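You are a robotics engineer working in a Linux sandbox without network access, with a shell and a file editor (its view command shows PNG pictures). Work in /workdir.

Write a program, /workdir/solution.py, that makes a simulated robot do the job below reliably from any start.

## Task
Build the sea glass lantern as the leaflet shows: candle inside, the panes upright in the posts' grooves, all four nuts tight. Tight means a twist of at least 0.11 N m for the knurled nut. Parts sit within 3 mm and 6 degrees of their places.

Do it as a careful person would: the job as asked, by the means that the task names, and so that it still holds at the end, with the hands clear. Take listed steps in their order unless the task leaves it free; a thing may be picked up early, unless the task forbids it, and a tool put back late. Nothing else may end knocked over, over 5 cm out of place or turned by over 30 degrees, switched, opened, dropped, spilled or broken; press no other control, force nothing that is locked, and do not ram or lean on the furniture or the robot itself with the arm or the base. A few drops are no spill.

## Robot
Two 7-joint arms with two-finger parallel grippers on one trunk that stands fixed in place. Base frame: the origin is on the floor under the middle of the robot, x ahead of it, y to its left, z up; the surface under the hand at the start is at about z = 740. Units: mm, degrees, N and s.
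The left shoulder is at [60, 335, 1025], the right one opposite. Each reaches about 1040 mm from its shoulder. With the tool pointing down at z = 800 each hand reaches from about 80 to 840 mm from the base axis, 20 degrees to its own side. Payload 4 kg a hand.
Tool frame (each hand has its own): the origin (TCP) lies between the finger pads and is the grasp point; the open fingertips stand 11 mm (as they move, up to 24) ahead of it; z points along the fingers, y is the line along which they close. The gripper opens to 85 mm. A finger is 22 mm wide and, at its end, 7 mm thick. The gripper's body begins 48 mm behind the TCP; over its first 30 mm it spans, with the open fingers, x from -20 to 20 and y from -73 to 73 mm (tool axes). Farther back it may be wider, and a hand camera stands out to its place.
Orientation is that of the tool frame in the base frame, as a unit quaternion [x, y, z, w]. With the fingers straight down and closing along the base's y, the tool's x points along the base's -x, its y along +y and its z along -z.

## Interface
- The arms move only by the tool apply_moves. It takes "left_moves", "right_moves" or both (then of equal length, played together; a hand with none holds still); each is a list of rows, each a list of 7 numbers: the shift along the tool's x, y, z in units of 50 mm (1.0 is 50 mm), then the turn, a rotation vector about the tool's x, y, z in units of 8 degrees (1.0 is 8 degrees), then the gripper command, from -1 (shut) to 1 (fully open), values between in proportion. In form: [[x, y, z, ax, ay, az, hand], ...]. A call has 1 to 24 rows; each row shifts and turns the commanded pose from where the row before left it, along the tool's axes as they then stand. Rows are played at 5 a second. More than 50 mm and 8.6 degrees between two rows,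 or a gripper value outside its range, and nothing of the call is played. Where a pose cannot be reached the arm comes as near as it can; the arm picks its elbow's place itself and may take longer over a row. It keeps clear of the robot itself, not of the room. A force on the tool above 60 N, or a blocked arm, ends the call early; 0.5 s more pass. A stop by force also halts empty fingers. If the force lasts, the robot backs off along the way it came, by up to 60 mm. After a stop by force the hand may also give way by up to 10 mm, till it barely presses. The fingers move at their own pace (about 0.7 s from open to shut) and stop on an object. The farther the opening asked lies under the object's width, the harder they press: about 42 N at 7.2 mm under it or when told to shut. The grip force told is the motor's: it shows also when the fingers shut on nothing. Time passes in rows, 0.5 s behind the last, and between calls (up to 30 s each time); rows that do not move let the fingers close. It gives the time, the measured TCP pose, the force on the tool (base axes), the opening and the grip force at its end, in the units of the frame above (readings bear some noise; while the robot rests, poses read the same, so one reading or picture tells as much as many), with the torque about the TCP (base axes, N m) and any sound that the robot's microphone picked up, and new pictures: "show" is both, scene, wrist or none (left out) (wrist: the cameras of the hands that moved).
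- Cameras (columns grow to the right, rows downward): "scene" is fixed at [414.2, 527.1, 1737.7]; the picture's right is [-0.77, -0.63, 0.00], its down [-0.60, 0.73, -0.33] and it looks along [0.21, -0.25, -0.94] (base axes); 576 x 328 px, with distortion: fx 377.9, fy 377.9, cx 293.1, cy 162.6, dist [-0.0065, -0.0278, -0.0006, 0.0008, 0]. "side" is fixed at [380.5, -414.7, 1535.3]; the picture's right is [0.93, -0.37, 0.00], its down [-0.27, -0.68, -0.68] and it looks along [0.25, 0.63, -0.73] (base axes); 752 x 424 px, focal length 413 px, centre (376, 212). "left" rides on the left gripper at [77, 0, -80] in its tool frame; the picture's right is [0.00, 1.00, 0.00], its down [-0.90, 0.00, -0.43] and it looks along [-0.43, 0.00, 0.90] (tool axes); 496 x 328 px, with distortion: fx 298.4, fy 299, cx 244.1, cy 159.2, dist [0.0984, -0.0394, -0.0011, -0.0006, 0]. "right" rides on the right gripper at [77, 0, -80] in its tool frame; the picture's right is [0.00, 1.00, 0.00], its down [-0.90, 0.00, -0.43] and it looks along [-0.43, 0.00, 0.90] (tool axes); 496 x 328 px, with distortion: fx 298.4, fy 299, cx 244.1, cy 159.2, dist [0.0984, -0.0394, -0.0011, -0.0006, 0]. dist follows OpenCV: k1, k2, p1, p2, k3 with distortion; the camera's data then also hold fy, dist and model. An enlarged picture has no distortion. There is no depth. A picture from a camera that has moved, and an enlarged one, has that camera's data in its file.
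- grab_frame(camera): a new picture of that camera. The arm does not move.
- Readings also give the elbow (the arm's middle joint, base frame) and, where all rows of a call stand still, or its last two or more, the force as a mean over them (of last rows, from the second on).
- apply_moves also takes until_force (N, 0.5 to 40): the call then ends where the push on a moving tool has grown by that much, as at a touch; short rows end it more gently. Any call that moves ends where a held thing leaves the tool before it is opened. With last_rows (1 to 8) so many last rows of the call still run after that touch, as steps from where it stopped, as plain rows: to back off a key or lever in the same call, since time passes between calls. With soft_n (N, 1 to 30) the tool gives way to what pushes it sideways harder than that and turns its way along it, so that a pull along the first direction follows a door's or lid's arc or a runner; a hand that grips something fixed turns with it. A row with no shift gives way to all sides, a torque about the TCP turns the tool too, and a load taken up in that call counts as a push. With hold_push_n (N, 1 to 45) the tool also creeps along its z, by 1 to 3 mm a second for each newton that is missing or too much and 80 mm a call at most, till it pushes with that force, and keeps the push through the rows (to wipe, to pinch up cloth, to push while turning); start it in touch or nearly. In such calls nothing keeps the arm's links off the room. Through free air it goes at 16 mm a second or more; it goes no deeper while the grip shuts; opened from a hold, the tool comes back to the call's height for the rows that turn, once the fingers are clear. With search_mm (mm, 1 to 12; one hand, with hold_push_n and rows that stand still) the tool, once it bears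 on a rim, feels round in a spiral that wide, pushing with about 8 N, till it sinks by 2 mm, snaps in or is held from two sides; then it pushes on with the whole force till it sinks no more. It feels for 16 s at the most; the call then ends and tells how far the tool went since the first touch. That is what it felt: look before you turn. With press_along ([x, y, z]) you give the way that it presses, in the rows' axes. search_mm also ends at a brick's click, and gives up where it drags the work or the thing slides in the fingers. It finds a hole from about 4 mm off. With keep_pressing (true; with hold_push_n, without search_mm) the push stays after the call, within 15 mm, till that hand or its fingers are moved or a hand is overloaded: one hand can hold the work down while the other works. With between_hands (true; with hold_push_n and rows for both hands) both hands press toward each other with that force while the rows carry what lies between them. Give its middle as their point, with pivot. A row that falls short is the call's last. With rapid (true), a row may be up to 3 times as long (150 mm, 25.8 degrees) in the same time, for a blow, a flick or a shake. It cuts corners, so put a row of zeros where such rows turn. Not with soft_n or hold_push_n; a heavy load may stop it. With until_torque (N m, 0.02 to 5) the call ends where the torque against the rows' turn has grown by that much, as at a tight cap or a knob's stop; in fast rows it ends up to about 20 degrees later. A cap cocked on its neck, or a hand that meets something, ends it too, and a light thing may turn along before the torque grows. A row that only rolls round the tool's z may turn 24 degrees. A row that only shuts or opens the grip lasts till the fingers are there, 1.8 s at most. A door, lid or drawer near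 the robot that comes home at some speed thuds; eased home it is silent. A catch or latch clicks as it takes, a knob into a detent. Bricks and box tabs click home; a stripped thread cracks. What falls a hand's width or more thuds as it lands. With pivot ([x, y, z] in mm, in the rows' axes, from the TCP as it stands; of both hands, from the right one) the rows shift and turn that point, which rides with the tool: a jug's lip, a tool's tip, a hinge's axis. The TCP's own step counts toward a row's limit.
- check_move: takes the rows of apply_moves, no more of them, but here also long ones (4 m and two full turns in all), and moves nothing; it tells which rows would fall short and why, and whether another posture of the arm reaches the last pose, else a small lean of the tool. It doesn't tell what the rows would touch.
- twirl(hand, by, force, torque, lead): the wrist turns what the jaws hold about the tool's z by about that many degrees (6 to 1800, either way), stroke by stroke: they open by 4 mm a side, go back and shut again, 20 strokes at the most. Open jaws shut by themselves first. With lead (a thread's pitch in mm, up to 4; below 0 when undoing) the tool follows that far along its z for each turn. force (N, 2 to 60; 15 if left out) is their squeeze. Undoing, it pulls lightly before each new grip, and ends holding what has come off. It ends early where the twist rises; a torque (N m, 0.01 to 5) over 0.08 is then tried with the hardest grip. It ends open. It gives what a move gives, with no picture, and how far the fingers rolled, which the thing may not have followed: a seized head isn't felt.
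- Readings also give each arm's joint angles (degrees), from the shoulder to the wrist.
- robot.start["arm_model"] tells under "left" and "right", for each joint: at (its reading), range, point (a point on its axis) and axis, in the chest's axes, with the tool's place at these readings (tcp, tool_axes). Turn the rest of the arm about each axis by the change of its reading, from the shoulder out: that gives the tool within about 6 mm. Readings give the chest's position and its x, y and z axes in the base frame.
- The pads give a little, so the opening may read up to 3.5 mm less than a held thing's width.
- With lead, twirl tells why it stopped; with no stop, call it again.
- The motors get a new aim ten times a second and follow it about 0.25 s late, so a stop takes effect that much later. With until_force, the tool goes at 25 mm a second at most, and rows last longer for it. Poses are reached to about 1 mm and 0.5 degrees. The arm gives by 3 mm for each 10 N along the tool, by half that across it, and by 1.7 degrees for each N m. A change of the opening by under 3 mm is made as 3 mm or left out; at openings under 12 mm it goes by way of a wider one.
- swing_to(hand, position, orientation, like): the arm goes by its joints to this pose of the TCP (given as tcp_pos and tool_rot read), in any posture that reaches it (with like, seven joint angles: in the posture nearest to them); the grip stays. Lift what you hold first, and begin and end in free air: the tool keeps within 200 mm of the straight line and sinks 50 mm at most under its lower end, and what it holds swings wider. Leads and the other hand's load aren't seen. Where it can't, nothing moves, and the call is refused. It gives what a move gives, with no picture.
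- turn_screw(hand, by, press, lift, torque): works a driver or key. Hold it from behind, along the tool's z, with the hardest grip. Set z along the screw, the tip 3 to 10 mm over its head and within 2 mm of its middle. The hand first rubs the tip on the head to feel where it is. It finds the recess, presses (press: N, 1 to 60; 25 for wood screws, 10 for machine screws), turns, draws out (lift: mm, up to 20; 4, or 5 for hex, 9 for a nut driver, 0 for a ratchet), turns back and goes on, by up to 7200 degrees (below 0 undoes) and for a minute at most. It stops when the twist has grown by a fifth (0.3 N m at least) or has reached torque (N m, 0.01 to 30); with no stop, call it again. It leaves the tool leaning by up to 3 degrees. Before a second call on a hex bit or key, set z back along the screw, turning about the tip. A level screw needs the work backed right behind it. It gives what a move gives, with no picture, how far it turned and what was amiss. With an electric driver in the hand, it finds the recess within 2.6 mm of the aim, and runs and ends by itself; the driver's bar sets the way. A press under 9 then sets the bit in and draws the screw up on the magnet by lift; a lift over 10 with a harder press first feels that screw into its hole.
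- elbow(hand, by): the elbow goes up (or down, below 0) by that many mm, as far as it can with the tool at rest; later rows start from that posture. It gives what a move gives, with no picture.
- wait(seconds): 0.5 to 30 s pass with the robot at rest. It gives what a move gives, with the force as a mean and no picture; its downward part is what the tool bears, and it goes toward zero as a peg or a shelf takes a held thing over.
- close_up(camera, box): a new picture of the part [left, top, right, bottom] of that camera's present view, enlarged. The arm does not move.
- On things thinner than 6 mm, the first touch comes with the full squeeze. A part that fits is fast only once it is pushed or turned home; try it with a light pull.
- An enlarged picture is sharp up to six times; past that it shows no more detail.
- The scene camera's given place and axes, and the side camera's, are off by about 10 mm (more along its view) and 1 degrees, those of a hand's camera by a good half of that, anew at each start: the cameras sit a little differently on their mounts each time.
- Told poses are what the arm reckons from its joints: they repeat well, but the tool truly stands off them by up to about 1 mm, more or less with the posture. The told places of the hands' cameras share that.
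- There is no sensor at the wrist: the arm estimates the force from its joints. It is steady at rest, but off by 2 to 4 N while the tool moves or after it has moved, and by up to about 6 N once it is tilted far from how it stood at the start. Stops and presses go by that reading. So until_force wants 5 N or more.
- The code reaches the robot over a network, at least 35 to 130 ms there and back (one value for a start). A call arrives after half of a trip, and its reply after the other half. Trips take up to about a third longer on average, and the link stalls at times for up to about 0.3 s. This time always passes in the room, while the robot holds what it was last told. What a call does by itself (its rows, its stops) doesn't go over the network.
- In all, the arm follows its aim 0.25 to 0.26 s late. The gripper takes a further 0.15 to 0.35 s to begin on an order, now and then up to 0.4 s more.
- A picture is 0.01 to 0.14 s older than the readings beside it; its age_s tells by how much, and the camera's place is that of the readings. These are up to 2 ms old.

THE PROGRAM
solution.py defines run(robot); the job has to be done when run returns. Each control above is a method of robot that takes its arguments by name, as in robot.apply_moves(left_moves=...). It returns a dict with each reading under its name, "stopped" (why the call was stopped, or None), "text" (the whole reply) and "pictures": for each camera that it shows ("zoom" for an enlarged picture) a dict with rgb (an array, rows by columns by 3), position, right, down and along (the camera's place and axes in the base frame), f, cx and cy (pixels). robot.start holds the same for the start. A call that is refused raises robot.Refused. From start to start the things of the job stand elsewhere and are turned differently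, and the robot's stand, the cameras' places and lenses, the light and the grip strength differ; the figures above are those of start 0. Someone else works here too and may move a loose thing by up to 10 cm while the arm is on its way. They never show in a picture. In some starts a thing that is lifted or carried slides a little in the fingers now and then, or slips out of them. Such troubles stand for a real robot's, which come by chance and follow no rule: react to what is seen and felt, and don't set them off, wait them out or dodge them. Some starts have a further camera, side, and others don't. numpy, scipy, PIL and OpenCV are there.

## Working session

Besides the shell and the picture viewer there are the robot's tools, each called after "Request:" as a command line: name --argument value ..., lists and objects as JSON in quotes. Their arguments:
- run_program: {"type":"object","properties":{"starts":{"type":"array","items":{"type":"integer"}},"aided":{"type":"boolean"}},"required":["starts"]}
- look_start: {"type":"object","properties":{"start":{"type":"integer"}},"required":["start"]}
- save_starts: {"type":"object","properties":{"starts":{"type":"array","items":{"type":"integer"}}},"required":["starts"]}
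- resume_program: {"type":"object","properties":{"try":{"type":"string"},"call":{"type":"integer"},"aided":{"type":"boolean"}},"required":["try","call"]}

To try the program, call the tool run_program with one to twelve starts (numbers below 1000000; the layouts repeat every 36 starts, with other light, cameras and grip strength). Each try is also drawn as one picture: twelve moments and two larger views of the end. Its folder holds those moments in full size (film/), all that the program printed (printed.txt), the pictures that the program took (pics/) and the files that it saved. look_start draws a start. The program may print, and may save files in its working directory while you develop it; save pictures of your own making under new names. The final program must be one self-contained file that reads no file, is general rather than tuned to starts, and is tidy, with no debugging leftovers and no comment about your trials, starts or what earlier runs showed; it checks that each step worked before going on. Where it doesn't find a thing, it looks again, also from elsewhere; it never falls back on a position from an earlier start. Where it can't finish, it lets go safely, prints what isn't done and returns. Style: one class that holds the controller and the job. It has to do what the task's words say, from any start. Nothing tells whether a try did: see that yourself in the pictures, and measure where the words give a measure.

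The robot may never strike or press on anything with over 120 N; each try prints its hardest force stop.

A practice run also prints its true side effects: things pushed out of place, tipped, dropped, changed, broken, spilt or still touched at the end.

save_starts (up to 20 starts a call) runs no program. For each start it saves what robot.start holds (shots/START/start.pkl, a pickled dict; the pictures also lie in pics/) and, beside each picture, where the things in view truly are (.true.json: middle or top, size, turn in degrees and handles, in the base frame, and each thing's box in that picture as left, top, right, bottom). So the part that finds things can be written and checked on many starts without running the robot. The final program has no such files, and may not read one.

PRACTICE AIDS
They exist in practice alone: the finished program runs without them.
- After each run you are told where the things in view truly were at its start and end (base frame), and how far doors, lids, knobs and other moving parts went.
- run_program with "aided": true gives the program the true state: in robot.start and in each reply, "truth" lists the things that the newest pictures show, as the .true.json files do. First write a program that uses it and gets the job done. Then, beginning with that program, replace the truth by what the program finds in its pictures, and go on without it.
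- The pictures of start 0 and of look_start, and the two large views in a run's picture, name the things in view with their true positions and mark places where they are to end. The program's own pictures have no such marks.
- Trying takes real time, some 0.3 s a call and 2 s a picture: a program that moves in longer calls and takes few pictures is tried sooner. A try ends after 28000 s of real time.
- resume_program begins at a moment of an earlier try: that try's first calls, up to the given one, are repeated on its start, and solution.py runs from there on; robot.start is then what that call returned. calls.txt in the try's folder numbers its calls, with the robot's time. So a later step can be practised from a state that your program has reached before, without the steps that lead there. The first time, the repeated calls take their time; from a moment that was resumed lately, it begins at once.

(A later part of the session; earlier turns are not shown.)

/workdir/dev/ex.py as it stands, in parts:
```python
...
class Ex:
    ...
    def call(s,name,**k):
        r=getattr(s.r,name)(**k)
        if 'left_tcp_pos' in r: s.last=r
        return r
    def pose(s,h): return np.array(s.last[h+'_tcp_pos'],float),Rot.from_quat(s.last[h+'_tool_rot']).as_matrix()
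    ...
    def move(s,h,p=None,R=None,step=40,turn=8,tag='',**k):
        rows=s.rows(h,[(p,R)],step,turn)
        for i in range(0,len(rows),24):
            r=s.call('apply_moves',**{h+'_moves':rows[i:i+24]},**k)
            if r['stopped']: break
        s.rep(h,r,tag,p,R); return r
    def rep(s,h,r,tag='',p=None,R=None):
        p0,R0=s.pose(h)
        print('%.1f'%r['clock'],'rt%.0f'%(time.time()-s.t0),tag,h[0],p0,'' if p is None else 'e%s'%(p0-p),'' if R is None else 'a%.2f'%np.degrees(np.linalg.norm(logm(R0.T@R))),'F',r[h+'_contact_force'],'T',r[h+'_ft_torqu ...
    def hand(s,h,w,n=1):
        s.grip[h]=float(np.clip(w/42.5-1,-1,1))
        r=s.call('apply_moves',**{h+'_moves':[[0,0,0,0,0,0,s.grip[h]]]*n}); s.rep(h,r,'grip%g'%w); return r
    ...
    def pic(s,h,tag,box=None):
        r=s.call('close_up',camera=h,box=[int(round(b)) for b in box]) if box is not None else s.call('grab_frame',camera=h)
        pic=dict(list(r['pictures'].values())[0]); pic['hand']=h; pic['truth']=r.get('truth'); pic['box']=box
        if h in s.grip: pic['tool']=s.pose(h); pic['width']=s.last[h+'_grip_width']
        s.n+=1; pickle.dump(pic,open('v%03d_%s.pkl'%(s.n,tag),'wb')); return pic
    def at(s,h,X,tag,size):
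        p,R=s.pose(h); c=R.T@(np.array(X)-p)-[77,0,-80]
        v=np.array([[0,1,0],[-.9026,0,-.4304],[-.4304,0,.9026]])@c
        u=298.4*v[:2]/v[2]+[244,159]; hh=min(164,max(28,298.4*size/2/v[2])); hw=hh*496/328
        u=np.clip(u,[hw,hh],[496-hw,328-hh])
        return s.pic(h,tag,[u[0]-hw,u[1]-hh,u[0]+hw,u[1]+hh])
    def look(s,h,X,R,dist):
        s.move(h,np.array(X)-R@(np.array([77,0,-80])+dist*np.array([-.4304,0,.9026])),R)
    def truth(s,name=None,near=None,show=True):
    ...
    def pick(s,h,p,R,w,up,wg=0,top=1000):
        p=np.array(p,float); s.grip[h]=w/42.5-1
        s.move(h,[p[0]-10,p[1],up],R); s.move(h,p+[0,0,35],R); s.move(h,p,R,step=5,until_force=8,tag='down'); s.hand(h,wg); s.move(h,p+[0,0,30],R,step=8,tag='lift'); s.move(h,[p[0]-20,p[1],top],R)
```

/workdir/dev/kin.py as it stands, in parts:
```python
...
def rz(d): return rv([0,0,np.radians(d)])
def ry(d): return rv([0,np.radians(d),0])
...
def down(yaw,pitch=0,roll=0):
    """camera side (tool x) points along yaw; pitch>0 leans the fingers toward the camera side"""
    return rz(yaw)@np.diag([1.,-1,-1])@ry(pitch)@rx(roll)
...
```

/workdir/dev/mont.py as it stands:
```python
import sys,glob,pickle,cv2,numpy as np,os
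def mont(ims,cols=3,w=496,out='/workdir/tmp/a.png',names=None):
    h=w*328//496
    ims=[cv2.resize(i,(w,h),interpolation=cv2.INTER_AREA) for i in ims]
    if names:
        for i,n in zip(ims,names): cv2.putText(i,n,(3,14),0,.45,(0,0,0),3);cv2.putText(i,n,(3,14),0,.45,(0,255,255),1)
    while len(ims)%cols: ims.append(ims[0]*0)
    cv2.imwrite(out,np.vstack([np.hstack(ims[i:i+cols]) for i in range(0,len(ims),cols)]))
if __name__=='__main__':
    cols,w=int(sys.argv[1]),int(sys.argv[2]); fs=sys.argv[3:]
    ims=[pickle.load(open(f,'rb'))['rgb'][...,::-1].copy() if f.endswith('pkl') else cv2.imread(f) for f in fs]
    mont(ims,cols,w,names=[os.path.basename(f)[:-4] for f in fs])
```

View /workdir/tmp/a.png

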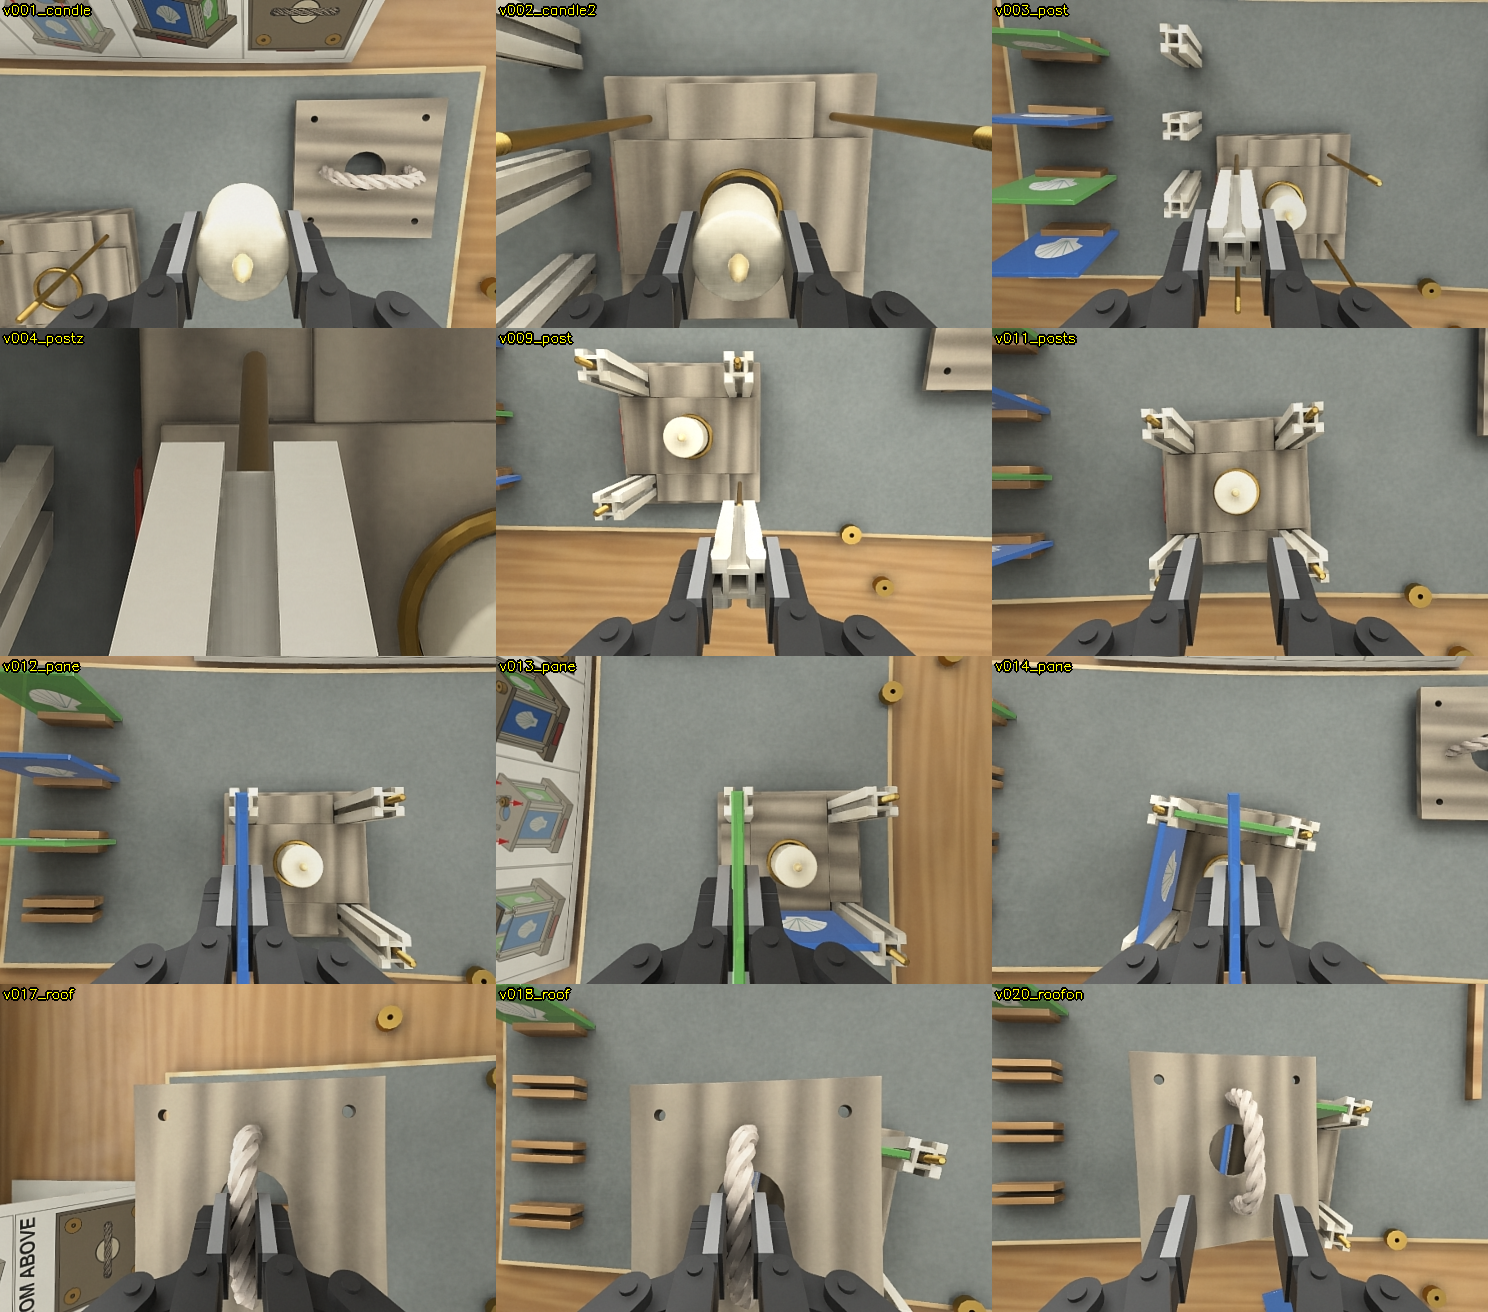

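```bash
cd /workdir; cat > solution.py <<'EOF'
import sys; sys.path.insert(0,'/workdir/dev')
from ex import *
def run(robot):
    e=Ex(robot); h='left'
    b=e.truth('base')[0]; B=np.array(b['centre']); B[2]=0; by=b['yaw']+180
    Z=lambda z:np.array([0,0,z])
    P=np.array(e.truth('roof')[0]['centre']);P[2]=0
    R=rz(0)@ry(-8)@down(-90,25); ax=R[:,2]
    e.pick(h,P+Z(815)-ax*10,R,35,950,top=965)
    R=rz(by+90)@R; ax=R[:,2]; o=Z(51)-ax*10
    e.move(h,B+Z(905)+o,R); e.move(h,B+Z(896)+o,R); e.move(h,B+Z(896)+o,R); e.pic(h,'roof'); e.truth('roof')
    r=e.move(h,B+Z(860)+o,R,step=2,until_force=8,tag='enter')
    e.truth('roof'); e.pic(h,'roof')
    e.hand(h,35); e.move(h,B+Z(930)+o,R); e.truth('roof')
    e.look(h,B+Z(880),down(0,25),230); e.pic(h,'roofon')
    nuts=sorted(e.truth('nut'),key=lambda t:-t['centre'][1])
    for k,(t,(i,j)) in enumerate(zip(nuts[:3],[(-1,-1),(-1,1),(1,1)])):
        P=np.array(t['centre']); R=down((t['yaw']+15)%30-15); 
        e.pick(h,P+Z(20),R,40,980,top=980)
        e.pic(h,'nut'); e.at(h,e.pose(h)[0]-Z(14),'nutz',35); e.truth('nut',e.pose(h)[0])
        rod=B+rz(by)@[52*i,52*j,0]
        R=down(0)
        e.move(h,rod+Z(980),R);e.move(h,rod+Z(930),R);e.move(h,rod+Z(922),R); e.at(h,rod+Z(895),'nutrod',40)
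        e.move(h,rod+Z(900),R,step=1,until_force=6,tag='seat'); e.at(h,rod+Z(895),'nutrod',40); e.truth('nut',rod+Z(890))
        if k==1:
            e.hand(h,34); e.truth('nut',rod+Z(890)); e.at(h,rod+Z(895),'nutrod',40)
        for n in range(8):
            r=e.call('twirl',hand=h,by=[90,360,720][min(n,2)] if k==0 else 1800,lead=1.0 if k<2 else .8,torque=.15 if k<2 else .2); e.rep(h,r,'twirl'); print({a:b for a,b in r.items() if not a.startswith(('left','right','text','truth','chest'))})
            e.truth('nut',rod+Z(890)); 
            if r['stopped']: break
        e.truth('base'); e.pic(h,'after')
        e.hand(h,40); e.move(h,rod+Z(980))
EOF
```

```text
(no output)
```

Request:
resume_program --try "runs/006_start0" --call 121 --aided true

```text
start 0: the program ran to its end; ended at 654 s after 128 calls; force stops 0; side effects: none; picture: runs/007_start0/film.png
truly, at the start (base frame, mm): lantern base middle [594.0, 303.0, 822.0], turned -178.0 degrees; flameless candle middle [746.0, 109.0, 781.0], turned 90.0 degrees; grooved post middle [541.0, 409.0, 802.0], turned -90.0 degrees; grooved post middle [611.0, 409.0, 802.0], turned -90.0 degrees; grooved post middle [681.0, 409.0, 802.0], turned -90.0 degrees; grooved post middle [751.0, 409.0, 802.0], turned -90.0 degrees; blue glass pane middle [681.0, 544.0, 799.0], turned -90.0 degrees; green glass pane middle [611.0, 544.0, 799.0], turned -90.0 degrees; green glass pane middle [751.0, 544.0, 799.0], turned -90.0 degrees; blue glass pane middle [541.0, 544.0, 799.0], turned -90.0 degrees; lantern roof middle [716.0, -11.0, 793.0], turned -90.0 degrees; knurled nut middle [575.0, -169.0, 746.0], turned 119.0 degrees; knurled nut middle [481.0, -103.0, 758.0], turned -63.0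 degrees; knurled nut middle [483.0, 115.0, 758.0], turned 81.0 degrees; knurled nut middle [411.0, 64.0, 746.0], turned 52.0 degrees
truly, at the end (base frame, mm): lantern base middle [593.0, 305.0, 822.0], turned -179.0 degrees; flameless candle middle [593.0, 305.0, 805.0], turned 91.0 degrees; grooved post middle [644.0, 357.0, 822.0], turned -86.0 degrees; grooved post middle [646.0, 253.0, 822.0], turned -92.0 degrees; grooved post middle [539.0, 354.0, 822.0], turned -91.0 degrees; grooved post middle [541.0, 251.0, 822.0], turned -89.0 degrees; blue glass pane middle [681.0, 544.0, 799.0], turned -90.0 degrees; green glass pane middle [645.0, 304.0, 823.0], turned -89.0 degrees; green glass pane middle [751.0, 544.0, 799.0], turned -90.0 degrees; blue glass pane middle [591.0, 355.0, 823.0], turned 1.0 degrees; lantern roof middle [593.0, 304.0, 901.0], turned 1.0 degrees; knurled nut middle [575.0, -169.0, 746.0], turned 119.0 degrees; knurled nut middle [643.0, 366.0, 891.0], turned 180.0 degrees; knurled nut middle [542.0, 251.0, 886.0], turned 64.0 degrees; knurled nut middle [539.0, 355.0, 886.0], turned 47.0 degrees; lantern work board middle [646.0, 244.0, 757.0], turned -90.0 degrees
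-1.3  0.3  1. ] a0.02 F [-0.4, 0.6, 0.4] T [-0.06, -0.15, 0.19] w 40.3 0.0 q [ 44  43  -6  55   4  82 -46] 
613.7 rt668  l [ 481.5 -103.1  813. ] e[ 0.5 -0.1  0. ] a0.24 F [-0.1, -0.4, 0.2] T [0.04, -0.18, 0.09] w 40.3 0.0 q [ 43  53  -5  68   5  60 -46] 
615.9 rt669 down l [ 480.2 -103.2  777.4] e[-0.8 -0.2 -0.6] a0.26 F [-0.4, 0.4, -0.4] T [-0.01, -0.31, 0.16] w 40.3 0.0 q [ 43  55  -5  69   5  56 -46] 
617.3 rt671 grip0 l [ 480.3 -103.2  777.7]   F [-0.2, 0.5, -0.2] T [-0.02, -0.29, 0.16] w 22.1 42.2 q [ 43  55  -5  69   5  56 -46] 
618.8 rt673 lift l [ 480.3 -102.6  807.8] e[-0.7  0.4 -0.2] a0.28 F [-0.5, 1.5, -1.1] T [-0.21, -0.23, 0.14] w 22.1 40.8 q [ 43  53  -5  68   5  59 -46] 
620.4 rt674  l [ 460.5 -103.4  980.5] e[-0.5 -0.4  0.5] a0.42 F [-0.1, 0.4, -1.7] T [0.04, -0.09, 0.05] w 22.1 41.8 q [ 45  42  -5  57   4  81 -46] 
   TRUE {'name': 'knurled nut', 'centre': [461.0, -103.0, 961.0], 'yaw': -63.0, 'tilt': 1, 'foot_top_z': [955.0, 967.0]}
624.1 rt680  l [642.4 358.6 977.8] e[-1.75  0.82 -2.2 ] a0.50 F [-0.5, -1.1, -1.5] T [0.12, -0.26, 0.02] w 22.1 41.6 q [-5 41 -3 60  2 80  2] 
625.1 rt682  l [644.3 357.2 930.8] e[ 0.15 -0.58  0.8 ] a0.43 F [-1.3, 1.3, -0.4] T [-0.13, -0.36, 0.13] w 22.1 41.8 q [-4 43 -3 65  2 72  2] 
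625.9 rt682  l [644.9 358.4 921.6] e[ 0.75  0.62 -0.4 ] a0.50 F [-1.6, 0.6, -0.8] T [-0.22, -0.43, 0.17] w 22.1 41.1 q [-4 44 -3 65  2 72  1] 
628.6 rt686 seat l [644.5 358.1 917.4] e[ 0.35  0.32 17.4 ] a0.26 F [-1.3, -0.2, 0.6] T [0.11, -0.28, 0.08] w 22.1 42.3 q [-4 44 -3 66  2 71  2] stopped in row 10 (left hand): TOUCH
   TRUE {'name': 'knurled nut', 'centre': [645.0, 358.0, 898.0], 'yaw': -61.0, 'tilt': 1, 'foot_top_z': [892.0, 904.0]}
650.8 rt716 twirl l [644.1 364.2 917.4]   F [-0.6, 0.8, 0.7] T [-0.12, -0.39, 0.21] w 12.0 41.8 q [-4 43 -1 66  1 71  2] fingers rolled: 180.0 | strokes: 2 | stopped: the grip shut on nothing
{'stopped': 'the grip shut on nothing', 'clock': 650.8, 'fingers rolled': 180.0, 'strokes': 2, 'pictures': {}}
   TRUE {'name': 'knurled nut', 'centre': [643.0, 365.0, 891.0], 'yaw': 167.0, 'tilt': 84, 'foot_top_z': [875.0, 906.0]}
   TRUE {'name': 'lantern base', 'centre': [593.0, 305.0, 822.0], 'yaw': -179.0, 'tilt': 0, 'foot_top_z': [752.0, 892.0]}
652.6 rt722 grip40 l [644.1 364.2 917.4]   F [-0.8, 0.2, 0.1] T [-0.14, -0.37, 0.2] w 40.3 0.1 q [-4 43 -1 66  1 71  2] 
653.6 rt722  l [644.1 356.8 979.7] e[-0.05 -0.98 -0.3 ]  F [-0.6, 0.2, -1.0] T [0.11, -0.26, 0.07] w 40.3 0.2 q [-3 41 -1 59  1 80  2]
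```

```bash
cd /workdir; grep -E "TRUE|enter|seat|twirl|grip34|stopped |reach|sound|heard" runs/007_start0/printed.txt | sed -E "s/ q \[[^]]*\]//; s/  +/ /g; s/'//g" | cut -c1-280 | head -42;  cd runs/007_start0; python3 ../../dev/mont.py 4 372 v00[2-9]* v01[0-9]*
```

```text
 TRUE {name: lantern base, centre: [594.0, 304.0, 822.0], yaw: -178.0, tilt: 0, foot_top_z: [752.0, 892.0]}
 TRUE {name: lantern roof, centre: [716.0, -11.0, 793.0], yaw: -90.0, tilt: 0, foot_top_z: [764.0, 821.0]}
 TRUE {name: lantern roof, centre: [594.0, 304.0, 927.0], yaw: 2.0, tilt: 2, foot_top_z: [895.0, 958.0]}
191.8 rt23 enter l [590.7 302.2 934.1] e[ 0.88 -0.39 14.13] a0.20 F [-0.4, 0.6, -0.7] T [0.08, -0.09, 0.05] w 11.5 41.7 stopped in row 15 (left hand): TOUCH
 TRUE {name: lantern roof, centre: [594.0, 304.0, 905.0], yaw: 2.0, tilt: 0, foot_top_z: [876.0, 934.0]}
 TRUE {name: lantern roof, centre: [594.0, 304.0, 901.0], yaw: 2.0, tilt: 0, foot_top_z: [872.0, 929.0]}
 TRUE {name: knurled nut, centre: [575.0, -169.0, 746.0], yaw: 119.0, tilt: 0, foot_top_z: [740.0, 752.0]}
 TRUE {name: knurled nut, centre: [481.0, -103.0, 758.0], yaw: -63.0, tilt: 0, foot_top_z: [752.0, 764.0]}
 TRUE {name: knurled nut, centre: [483.0, 115.0, 758.0], yaw: 81.0, tilt: 0, foot_top_z: [752.0, 764.0]}
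 TRUE {name: knurled nut, centre: [411.0, 64.0, 746.0], yaw: 52.0, tilt: 0, foot_top_z: [740.0, 752.0]}
 TRUE {name: knurled nut, centre: [463.0, 115.0, 960.0], yaw: 81.0, tilt: 1, foot_top_z: [954.0, 966.0]}
215.3 rt62 seat l [543.1 249.4 910.6] e[-0.75 -0.82 10.6 ] a0.54 F [-2.6, -0.8, -0.5] T [-0.09, -0.33, 0.21] w 22.7 41.9 stopped in row 16 (left hand): TOUCH
 TRUE {name: knurled nut, centre: [544.0, 249.0, 891.0], yaw: 90.0, tilt: 0, foot_top_z: [885.0, 897.0]}
222.9 rt84 twirl l [543.8 250.3 910.8] F [-1.6, -0.3, 0.2] T [0.06, -0.43, 0.21] w 34.7 0.1 fingers rolled: 90.0 | strokes: 2
 TRUE {name: knurled nut, centre: [544.0, 249.0, 891.0], yaw: 0.0, tilt: 0, foot_top_z: [885.0, 897.0]}
255.1 rt136 twirl l [543.6 249.3 909.7] F [-0.7, 0.2, -0.5] T [-0.07, -0.26, 0.1] w 34.7 0.1 fingers rolled: 360.0 | strokes: 4
 TRUE {name: knurled nut, centre: [544.0, 250.0, 890.0], yaw: 0.0, tilt: 0, foot_top_z: [884.0, 896.0]}
314.9 rt215 twirl l [542.9 248.9 908.7] F [-0.4, 0.8, 0.0] T [-0.2, -0.19, 0.23] w 34.7 0.0 fingers rolled: 720.0 | strokes: 6
 TRUE {name: knurled nut, centre: [544.0, 249.0, 888.0], yaw: -1.0, tilt: 0, foot_top_z: [882.0, 894.0]}
375.0 rt298 twirl l [542.9 249.6 908. ] F [-0.5, 0.6, -1.0] T [0.02, -0.17, 0.22] w 34.7 0.0 fingers rolled: 720.0 | strokes: 6
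 TRUE {name: knurled nut, centre: [543.0, 249.0, 887.0], yaw: -1.0, tilt: 0, foot_top_z: [881.0, 893.0]}
403.9 rt340 twirl l [542.5 249.3 908.1] F [-0.5, -0.3, -0.3] T [0.03, -0.24, 0.04] w 34.7 0.0 fingers rolled: 262.0 | strokes: 4 | stopped: the twist at the wrist rose to the torque asked for
 TRUE {name: knurled nut, centre: [543.0, 249.0, 886.0], yaw: 65.0, tilt: 0, foot_top_z: [880.0, 892.0]}
 TRUE {name: lantern base, centre: [594.0, 304.0, 822.0], yaw: -178.0, tilt: 0, foot_top_z: [752.0, 892.0]}
 TRUE {name: knurled nut, centre: [390.0, 65.0, 960.0], yaw: 52.0, tilt: 1, foot_top_z: [953.0, 966.0]}
427.1 rt366 seat l [540.4 353.7 911.1] e[ 0.18 -0.45 11.1 ] a0.36 F [-1.0, -0.3, -0.6] T [-0.08, -0.27, 0.18] w 21.3 41.7 stopped in row 15 (left hand): TOUCH
 TRUE {name: knurled nut, centre: [540.0, 354.0, 891.0], yaw: 67.0, tilt: 0, foot_top_z: [885.0, 897.0]}
428.9 rt370 grip34 l [540.4 354.7 910.9] F [-0.2, 0.3, 0.0] T [-0.07, -0.28, 0.17] w 34.4 0.1 
 TRUE {name: knurled nut, centre: [540.0, 354.0, 891.0], yaw: 67.0, tilt: 0, foot_top_z: [885.0, 897.0]}
492.6 rt464 twirl l [539.9 353.9 908.7] F [-0.7, 0.8, -0.9] T [-0.04, -0.26, 0.14] w 32.5 0.0 fingers rolled: 920.0 | strokes: 6
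 TRUE {name: knurled nut, centre: [540.0, 354.0, 889.0], yaw: -133.0, tilt: 0, foot_top_z: [883.0, 895.0]}
564.6 rt595 twirl l [539.5 354.7 907.2] F [0.4, 0.1, -0.1] T [0.12, -0.12, 0.12] w 32.5 0.1 fingers rolled: 900.0 | strokes: 6
 TRUE {name: knurled nut, centre: [540.0, 354.0, 887.0], yaw: 47.0, tilt: 0, foot_top_z: [881.0, 893.0]}
604.7 rt660 twirl l [539.8 354.9 907.6] F [-1.8, 0.4, -0.4] T [-0.01, -0.46, 0.14] w 32.5 0.0 fingers rolled: 336.0 | strokes: 4 | stopped: the twist at the wrist rose to the torque asked for
 TRUE {name: knurled nut, centre: [539.0, 355.0, 886.0], yaw: 47.0, tilt: 0, foot_top_z: [880.0, 892.0]}
 TRUE {name: lantern base, centre: [593.0, 305.0, 822.0], yaw: -179.0, tilt: 0, foot_top_z: [752.0, 892.0]}
 TRUE {name: knurled nut, centre: [461.0, -103.0, 961.0], yaw: -63.0, tilt: 1, foot_top_z: [955.0, 967.0]}
628.6 rt686 seat l [644.5 358.1 917.4] e[ 0.35 0.32 17.4 ] a0.26 F [-1.3, -0.2, 0.6] T [0.11, -0.28, 0.08] w 22.1 42.3 stopped in row 10 (left hand): TOUCH
 TRUE {name: knurled nut, centre: [645.0, 358.0, 898.0], yaw: -61.0, tilt: 1, foot_top_z: [892.0, 904.0]}
650.8 rt716 twirl l [644.1 364.2 917.4] F [-0.6, 0.8, 0.7] T [-0.12, -0.39, 0.21] w 12.0 41.8 fingers rolled: 180.0 | strokes: 2 | stopped: the grip shut on nothing
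 TRUE {name: knurled nut, centre: [643.0, 365.0, 891.0], yaw: 167.0, tilt: 84, foot_top_z: [875.0, 906.0]}
 TRUE {name: lantern base, centre: [593.0, 305.0, 822.0], yaw: -179.0, tilt: 0, foot_top_z: [752.0, 892.0]}
```

View /workdir/tmp/a.png

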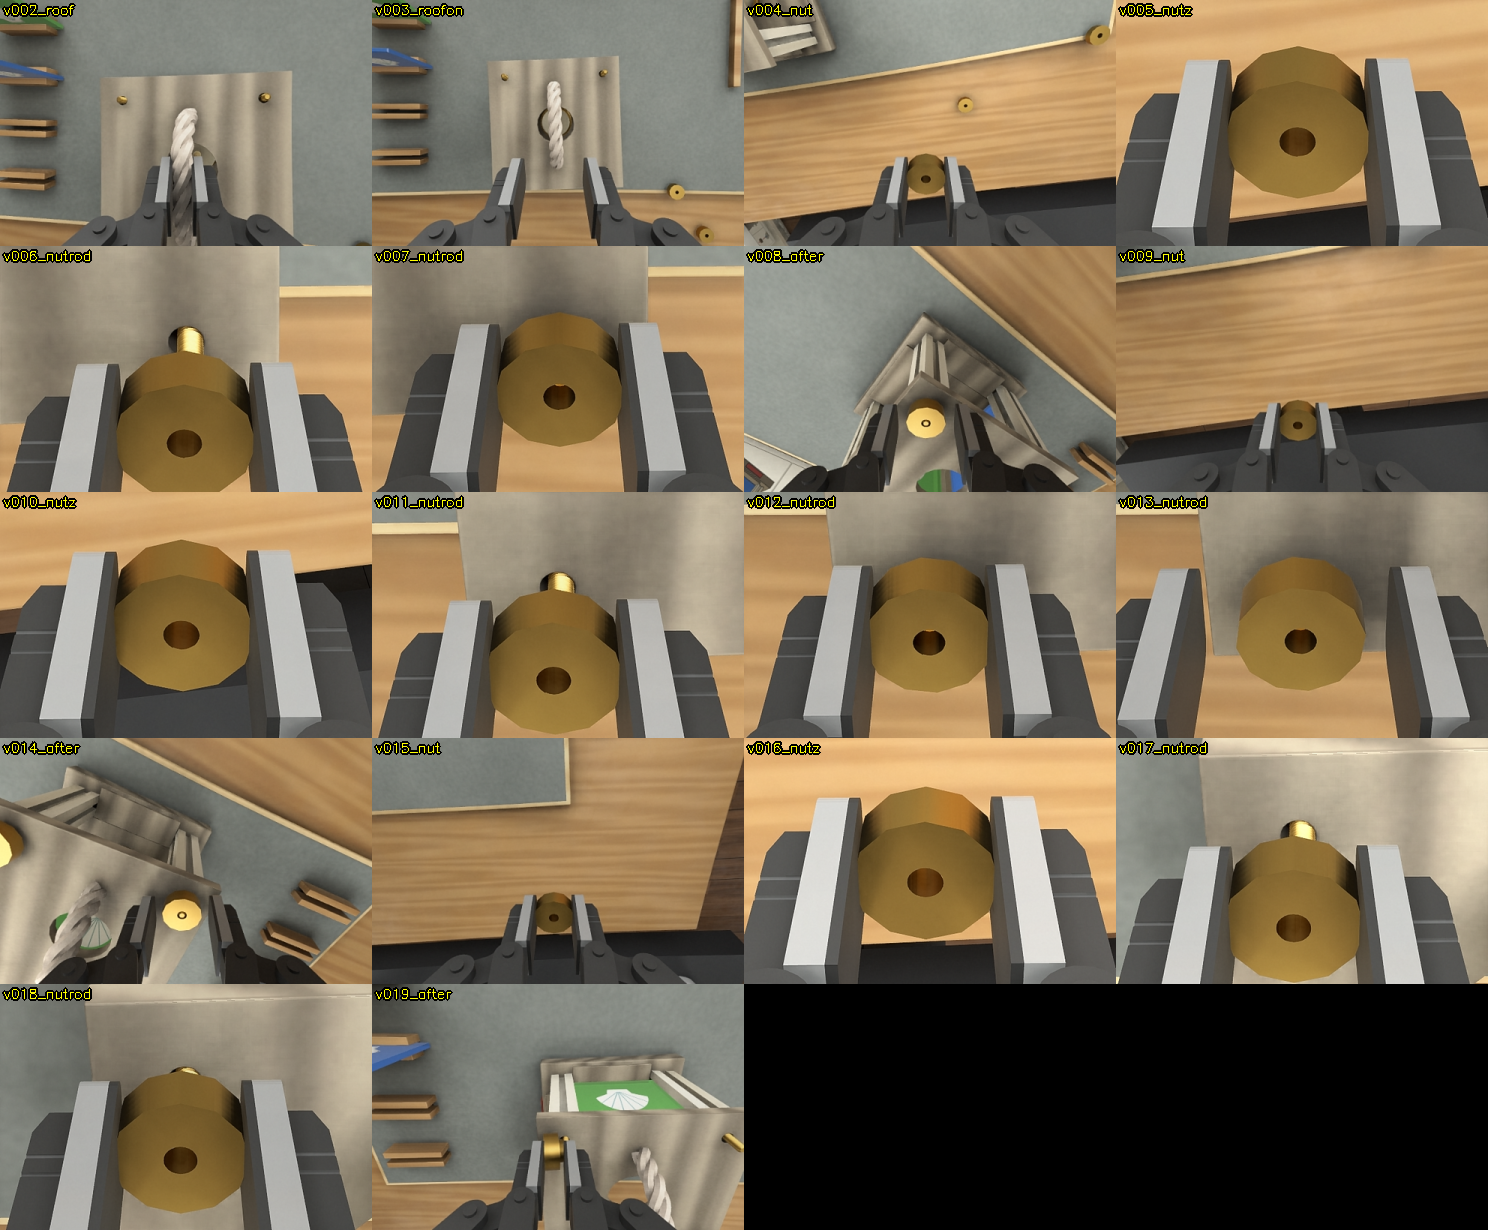

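```bash
cd /workdir; awk '$2>211 && $2<224' runs/007_start0/calls.txt; cat > solution.py <<'EOF'
import sys; sys.path.insert(0,'/workdir/dev')
from ex import *
def run(robot):
    e=Ex(robot); h='left'; e.grip[h]=-1
    Z=lambda z:np.array([0,0,z])
    p,R=e.pose(h)
    def tr():
        ts=e.call('grab_frame',camera='left')['truth']
        n=sorted([t for t in ts if 'nut' in t['name']],key=lambda t:np.linalg.norm(np.array(t['centre'])-p))[:1]
        print('   TRUE',[(t['name'][-4:],t['centre'],t['yaw'],t['tilt']) for t in n+[t for t in ts if t['name'][-4:] in('base','roof')]])
    def roll(a,step=24,dz=0,**k):
        n=int(np.ceil(abs(a)/step))
        r=e.call('apply_moves',left_moves=[[0,0,dz/n/50,0,0,a/n/8,e.grip[h]]]*n,**k); e.rep(h,r,'roll%g'%a); return r
    e.hand(h,32); roll(-150)
    for i in range(7):
        e.hand(h,19); r=roll(300,dz=300/360*.8); tr(); e.hand(h,31); roll(-300 if i<6 else -180)
    e.hand(h,0)
    for i in range(30):
        r=roll(4,step=2); tr()
    e.hand(h,31); tr(); e.pic(h,'after')
    for t in (.15,.25,.35,.5,.8):
        r=e.call('twirl',hand=h,by=60,lead=.8,torque=t); e.rep(h,r,'twirl%g'%t); tr()
EOF
```

```text
162 211.3 s apply_moves
163 211.4 s close_up
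164 215.3 s apply_moves
165 215.4 s close_up
166 215.5 s grab_frame
167 215.7 s grab_frame
168 222.9 s twirl
169 223.0 s grab_frame
170 223.1 s grab_frame
```

Request:
resume_program --try "runs/007_start0" --call 164 --aided true

```text
start 0: the program ran to its end; ended at 356 s after 111 calls; force stops 0; side effects: none; picture: runs/008_start0/film.png
truly, at the start (base frame, mm): lantern base middle [594.0, 303.0, 822.0], turned -178.0 degrees; flameless candle middle [746.0, 109.0, 781.0], turned 90.0 degrees; grooved post middle [541.0, 409.0, 802.0], turned -90.0 degrees; grooved post middle [611.0, 409.0, 802.0], turned -90.0 degrees; grooved post middle [681.0, 409.0, 802.0], turned -90.0 degrees; grooved post middle [751.0, 409.0, 802.0], turned -90.0 degrees; blue glass pane middle [681.0, 544.0, 799.0], turned -90.0 degrees; green glass pane middle [611.0, 544.0, 799.0], turned -90.0 degrees; green glass pane middle [751.0, 544.0, 799.0], turned -90.0 degrees; blue glass pane middle [541.0, 544.0, 799.0], turned -90.0 degrees; lantern roof middle [716.0, -11.0, 793.0], turned -90.0 degrees; knurled nut middle [575.0, -169.0, 746.0], turned 119.0 degrees; knurled nut middle [481.0, -103.0, 758.0], turned -63.0 degrees; knurled nut middle [483.0, 115.0, 758.0], turned 81.0 degrees; knurled nut middle [411.0, 64.0, 746.0], turned 52.0 degrees
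truly, at the end (base frame, mm): lantern base middle [594.0, 304.0, 822.0], turned -178.0 degrees; flameless candle middle [594.0, 304.0, 805.0], turned 92.0 degrees; grooved post middle [645.0, 357.0, 822.0], turned -86.0 degrees; grooved post middle [648.0, 252.0, 822.0], turned -91.0 degrees; grooved post middle [540.0, 353.0, 822.0], turned -90.0 degrees; grooved post middle [543.0, 250.0, 822.0], turned -88.0 degrees; blue glass pane middle [681.0, 544.0, 799.0], turned -90.0 degrees; green glass pane middle [646.0, 304.0, 823.0], turned -88.0 degrees; green glass pane middle [751.0, 544.0, 799.0], turned -90.0 degrees; blue glass pane middle [591.0, 354.0, 823.0], turned 2.0 degrees; lantern roof middle [695.0, -35.0, 793.0], turned -92.0 degrees; knurled nut middle [575.0, -169.0, 746.0], turned 119.0 degrees; knurled nut middle [481.0, -103.0, 758.0], turned -63.0 degrees; knurled nut middle [595.0, 63.0, 758.0], turned 91.0 degrees; knurled nut middle [411.0, 64.0, 746.0], turned 52.0 degrees; lantern work board middle [646.0, 244.0, 757.0], turned -90.0 degrees
4, 0.0, -0.7] T [-0.1, -0.17, 0.17] w 0.0 30.8 q [ 28  52   6  55  -4  73 146] 
   TRUE [(' nut', [595.0, 63.0, 758.0], 91.0, 180), ('base', [594.0, 304.0, 822.0], -178.0, 0), ('roof', [695.0, -35.0, 793.0], -92.0, 0)]
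342.5 rt144 roll4 l [632.1  59.9 886.1]   F [0.2, -0.5, -0.1] T [0.15, -0.08, 0.11] w 0.0 30.8 q [ 28  51   5  56  -4  73 150] 
   TRUE [(' nut', [595.0, 63.0, 758.0], 91.0, 180), ('base', [594.0, 304.0, 822.0], -178.0, 0), ('roof', [695.0, -35.0, 793.0], -92.0, 0)]
343.8 rt146 grip31 l [632.1  59.6 886.3]   F [0.2, -0.5, -0.2] T [0.12, -0.08, 0.11] w 30.8 0.0 q [ 28  51   5  56  -4  73 150] 
   TRUE [(' nut', [595.0, 63.0, 758.0], 91.0, 180), ('base', [594.0, 304.0, 822.0], -178.0, 0), ('roof', [695.0, -35.0, 793.0], -92.0, 0)]
346.8 rt149 twirl0.15 l [632.1  59.6 886.2]   F [0.2, -0.5, -0.1] T [0.13, -0.09, 0.11] w 0.0 33.6 q [ 28  51   5  56  -4  73 150] fingers rolled: 0.0 | strokes: 0 | stopped: the jaws are shut, and hold nothing
   TRUE [(' nut', [595.0, 63.0, 758.0], 91.0, 180), ('base', [594.0, 304.0, 822.0], -178.0, 0), ('roof', [695.0, -35.0, 793.0], -92.0, 0)]
349.0 rt152 twirl0.25 l [632.1  59.6 886.2]   F [0.2, -0.6, -0.2] T [0.15, -0.09, 0.12] w 0.0 33.8 q [ 28  51   5  56  -4  73 150] fingers rolled: 0.0 | strokes: 0 | stopped: the jaws are shut, and hold nothing
   TRUE [(' nut', [595.0, 63.0, 758.0], 91.0, 180), ('base', [594.0, 304.0, 822.0], -178.0, 0), ('roof', [695.0, -35.0, 793.0], -92.0, 0)]
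351.2 rt155 twirl0.35 l [632.1  59.6 886.2]   F [0.2, -0.5, -0.1] T [0.13, -0.1, 0.1] w 0.0 34.2 q [ 28  51   5  56  -4  73 150] fingers rolled: 0.0 | strokes: 0 | stopped: the jaws are shut, and hold nothing
   TRUE [(' nut', [595.0, 63.0, 758.0], 91.0, 180), ('base', [594.0, 304.0, 822.0], -178.0, 0), ('roof', [695.0, -35.0, 793.0], -92.0, 0)]
353.4 rt158 twirl0.5 l [632.1  59.6 886.3]   F [0.3, -0.5, -0.1] T [0.13, -0.09, 0.11] w 0.0 34.0 q [ 28  51   5  56  -4  73 150] fingers rolled: 0.0 | strokes: 0 | stopped: the jaws are shut, and hold nothing
   TRUE [(' nut', [595.0, 63.0, 758.0], 91.0, 180), ('base', [594.0, 304.0, 822.0], -178.0, 0), ('roof', [695.0, -35.0, 793.0], -92.0, 0)]
355.7 rt160 twirl0.8 l [632.1  59.6 886.2]   F [0.3, -0.5, -0.3] T [0.15, -0.08, 0.13] w 0.0 33.5 q [ 28  51   5  56  -4  73 150] fingers rolled: 0.0 | strokes: 0 | stopped: the jaws are shut, and hold nothing
   TRUE [(' nut', [595.0, 63.0, 758.0], 91.0, 180), ('base', [594.0, 304.0, 822.0], -178.0, 0), ('roof', [695.0, -35.0, 793.0], -92.0, 0)]
```

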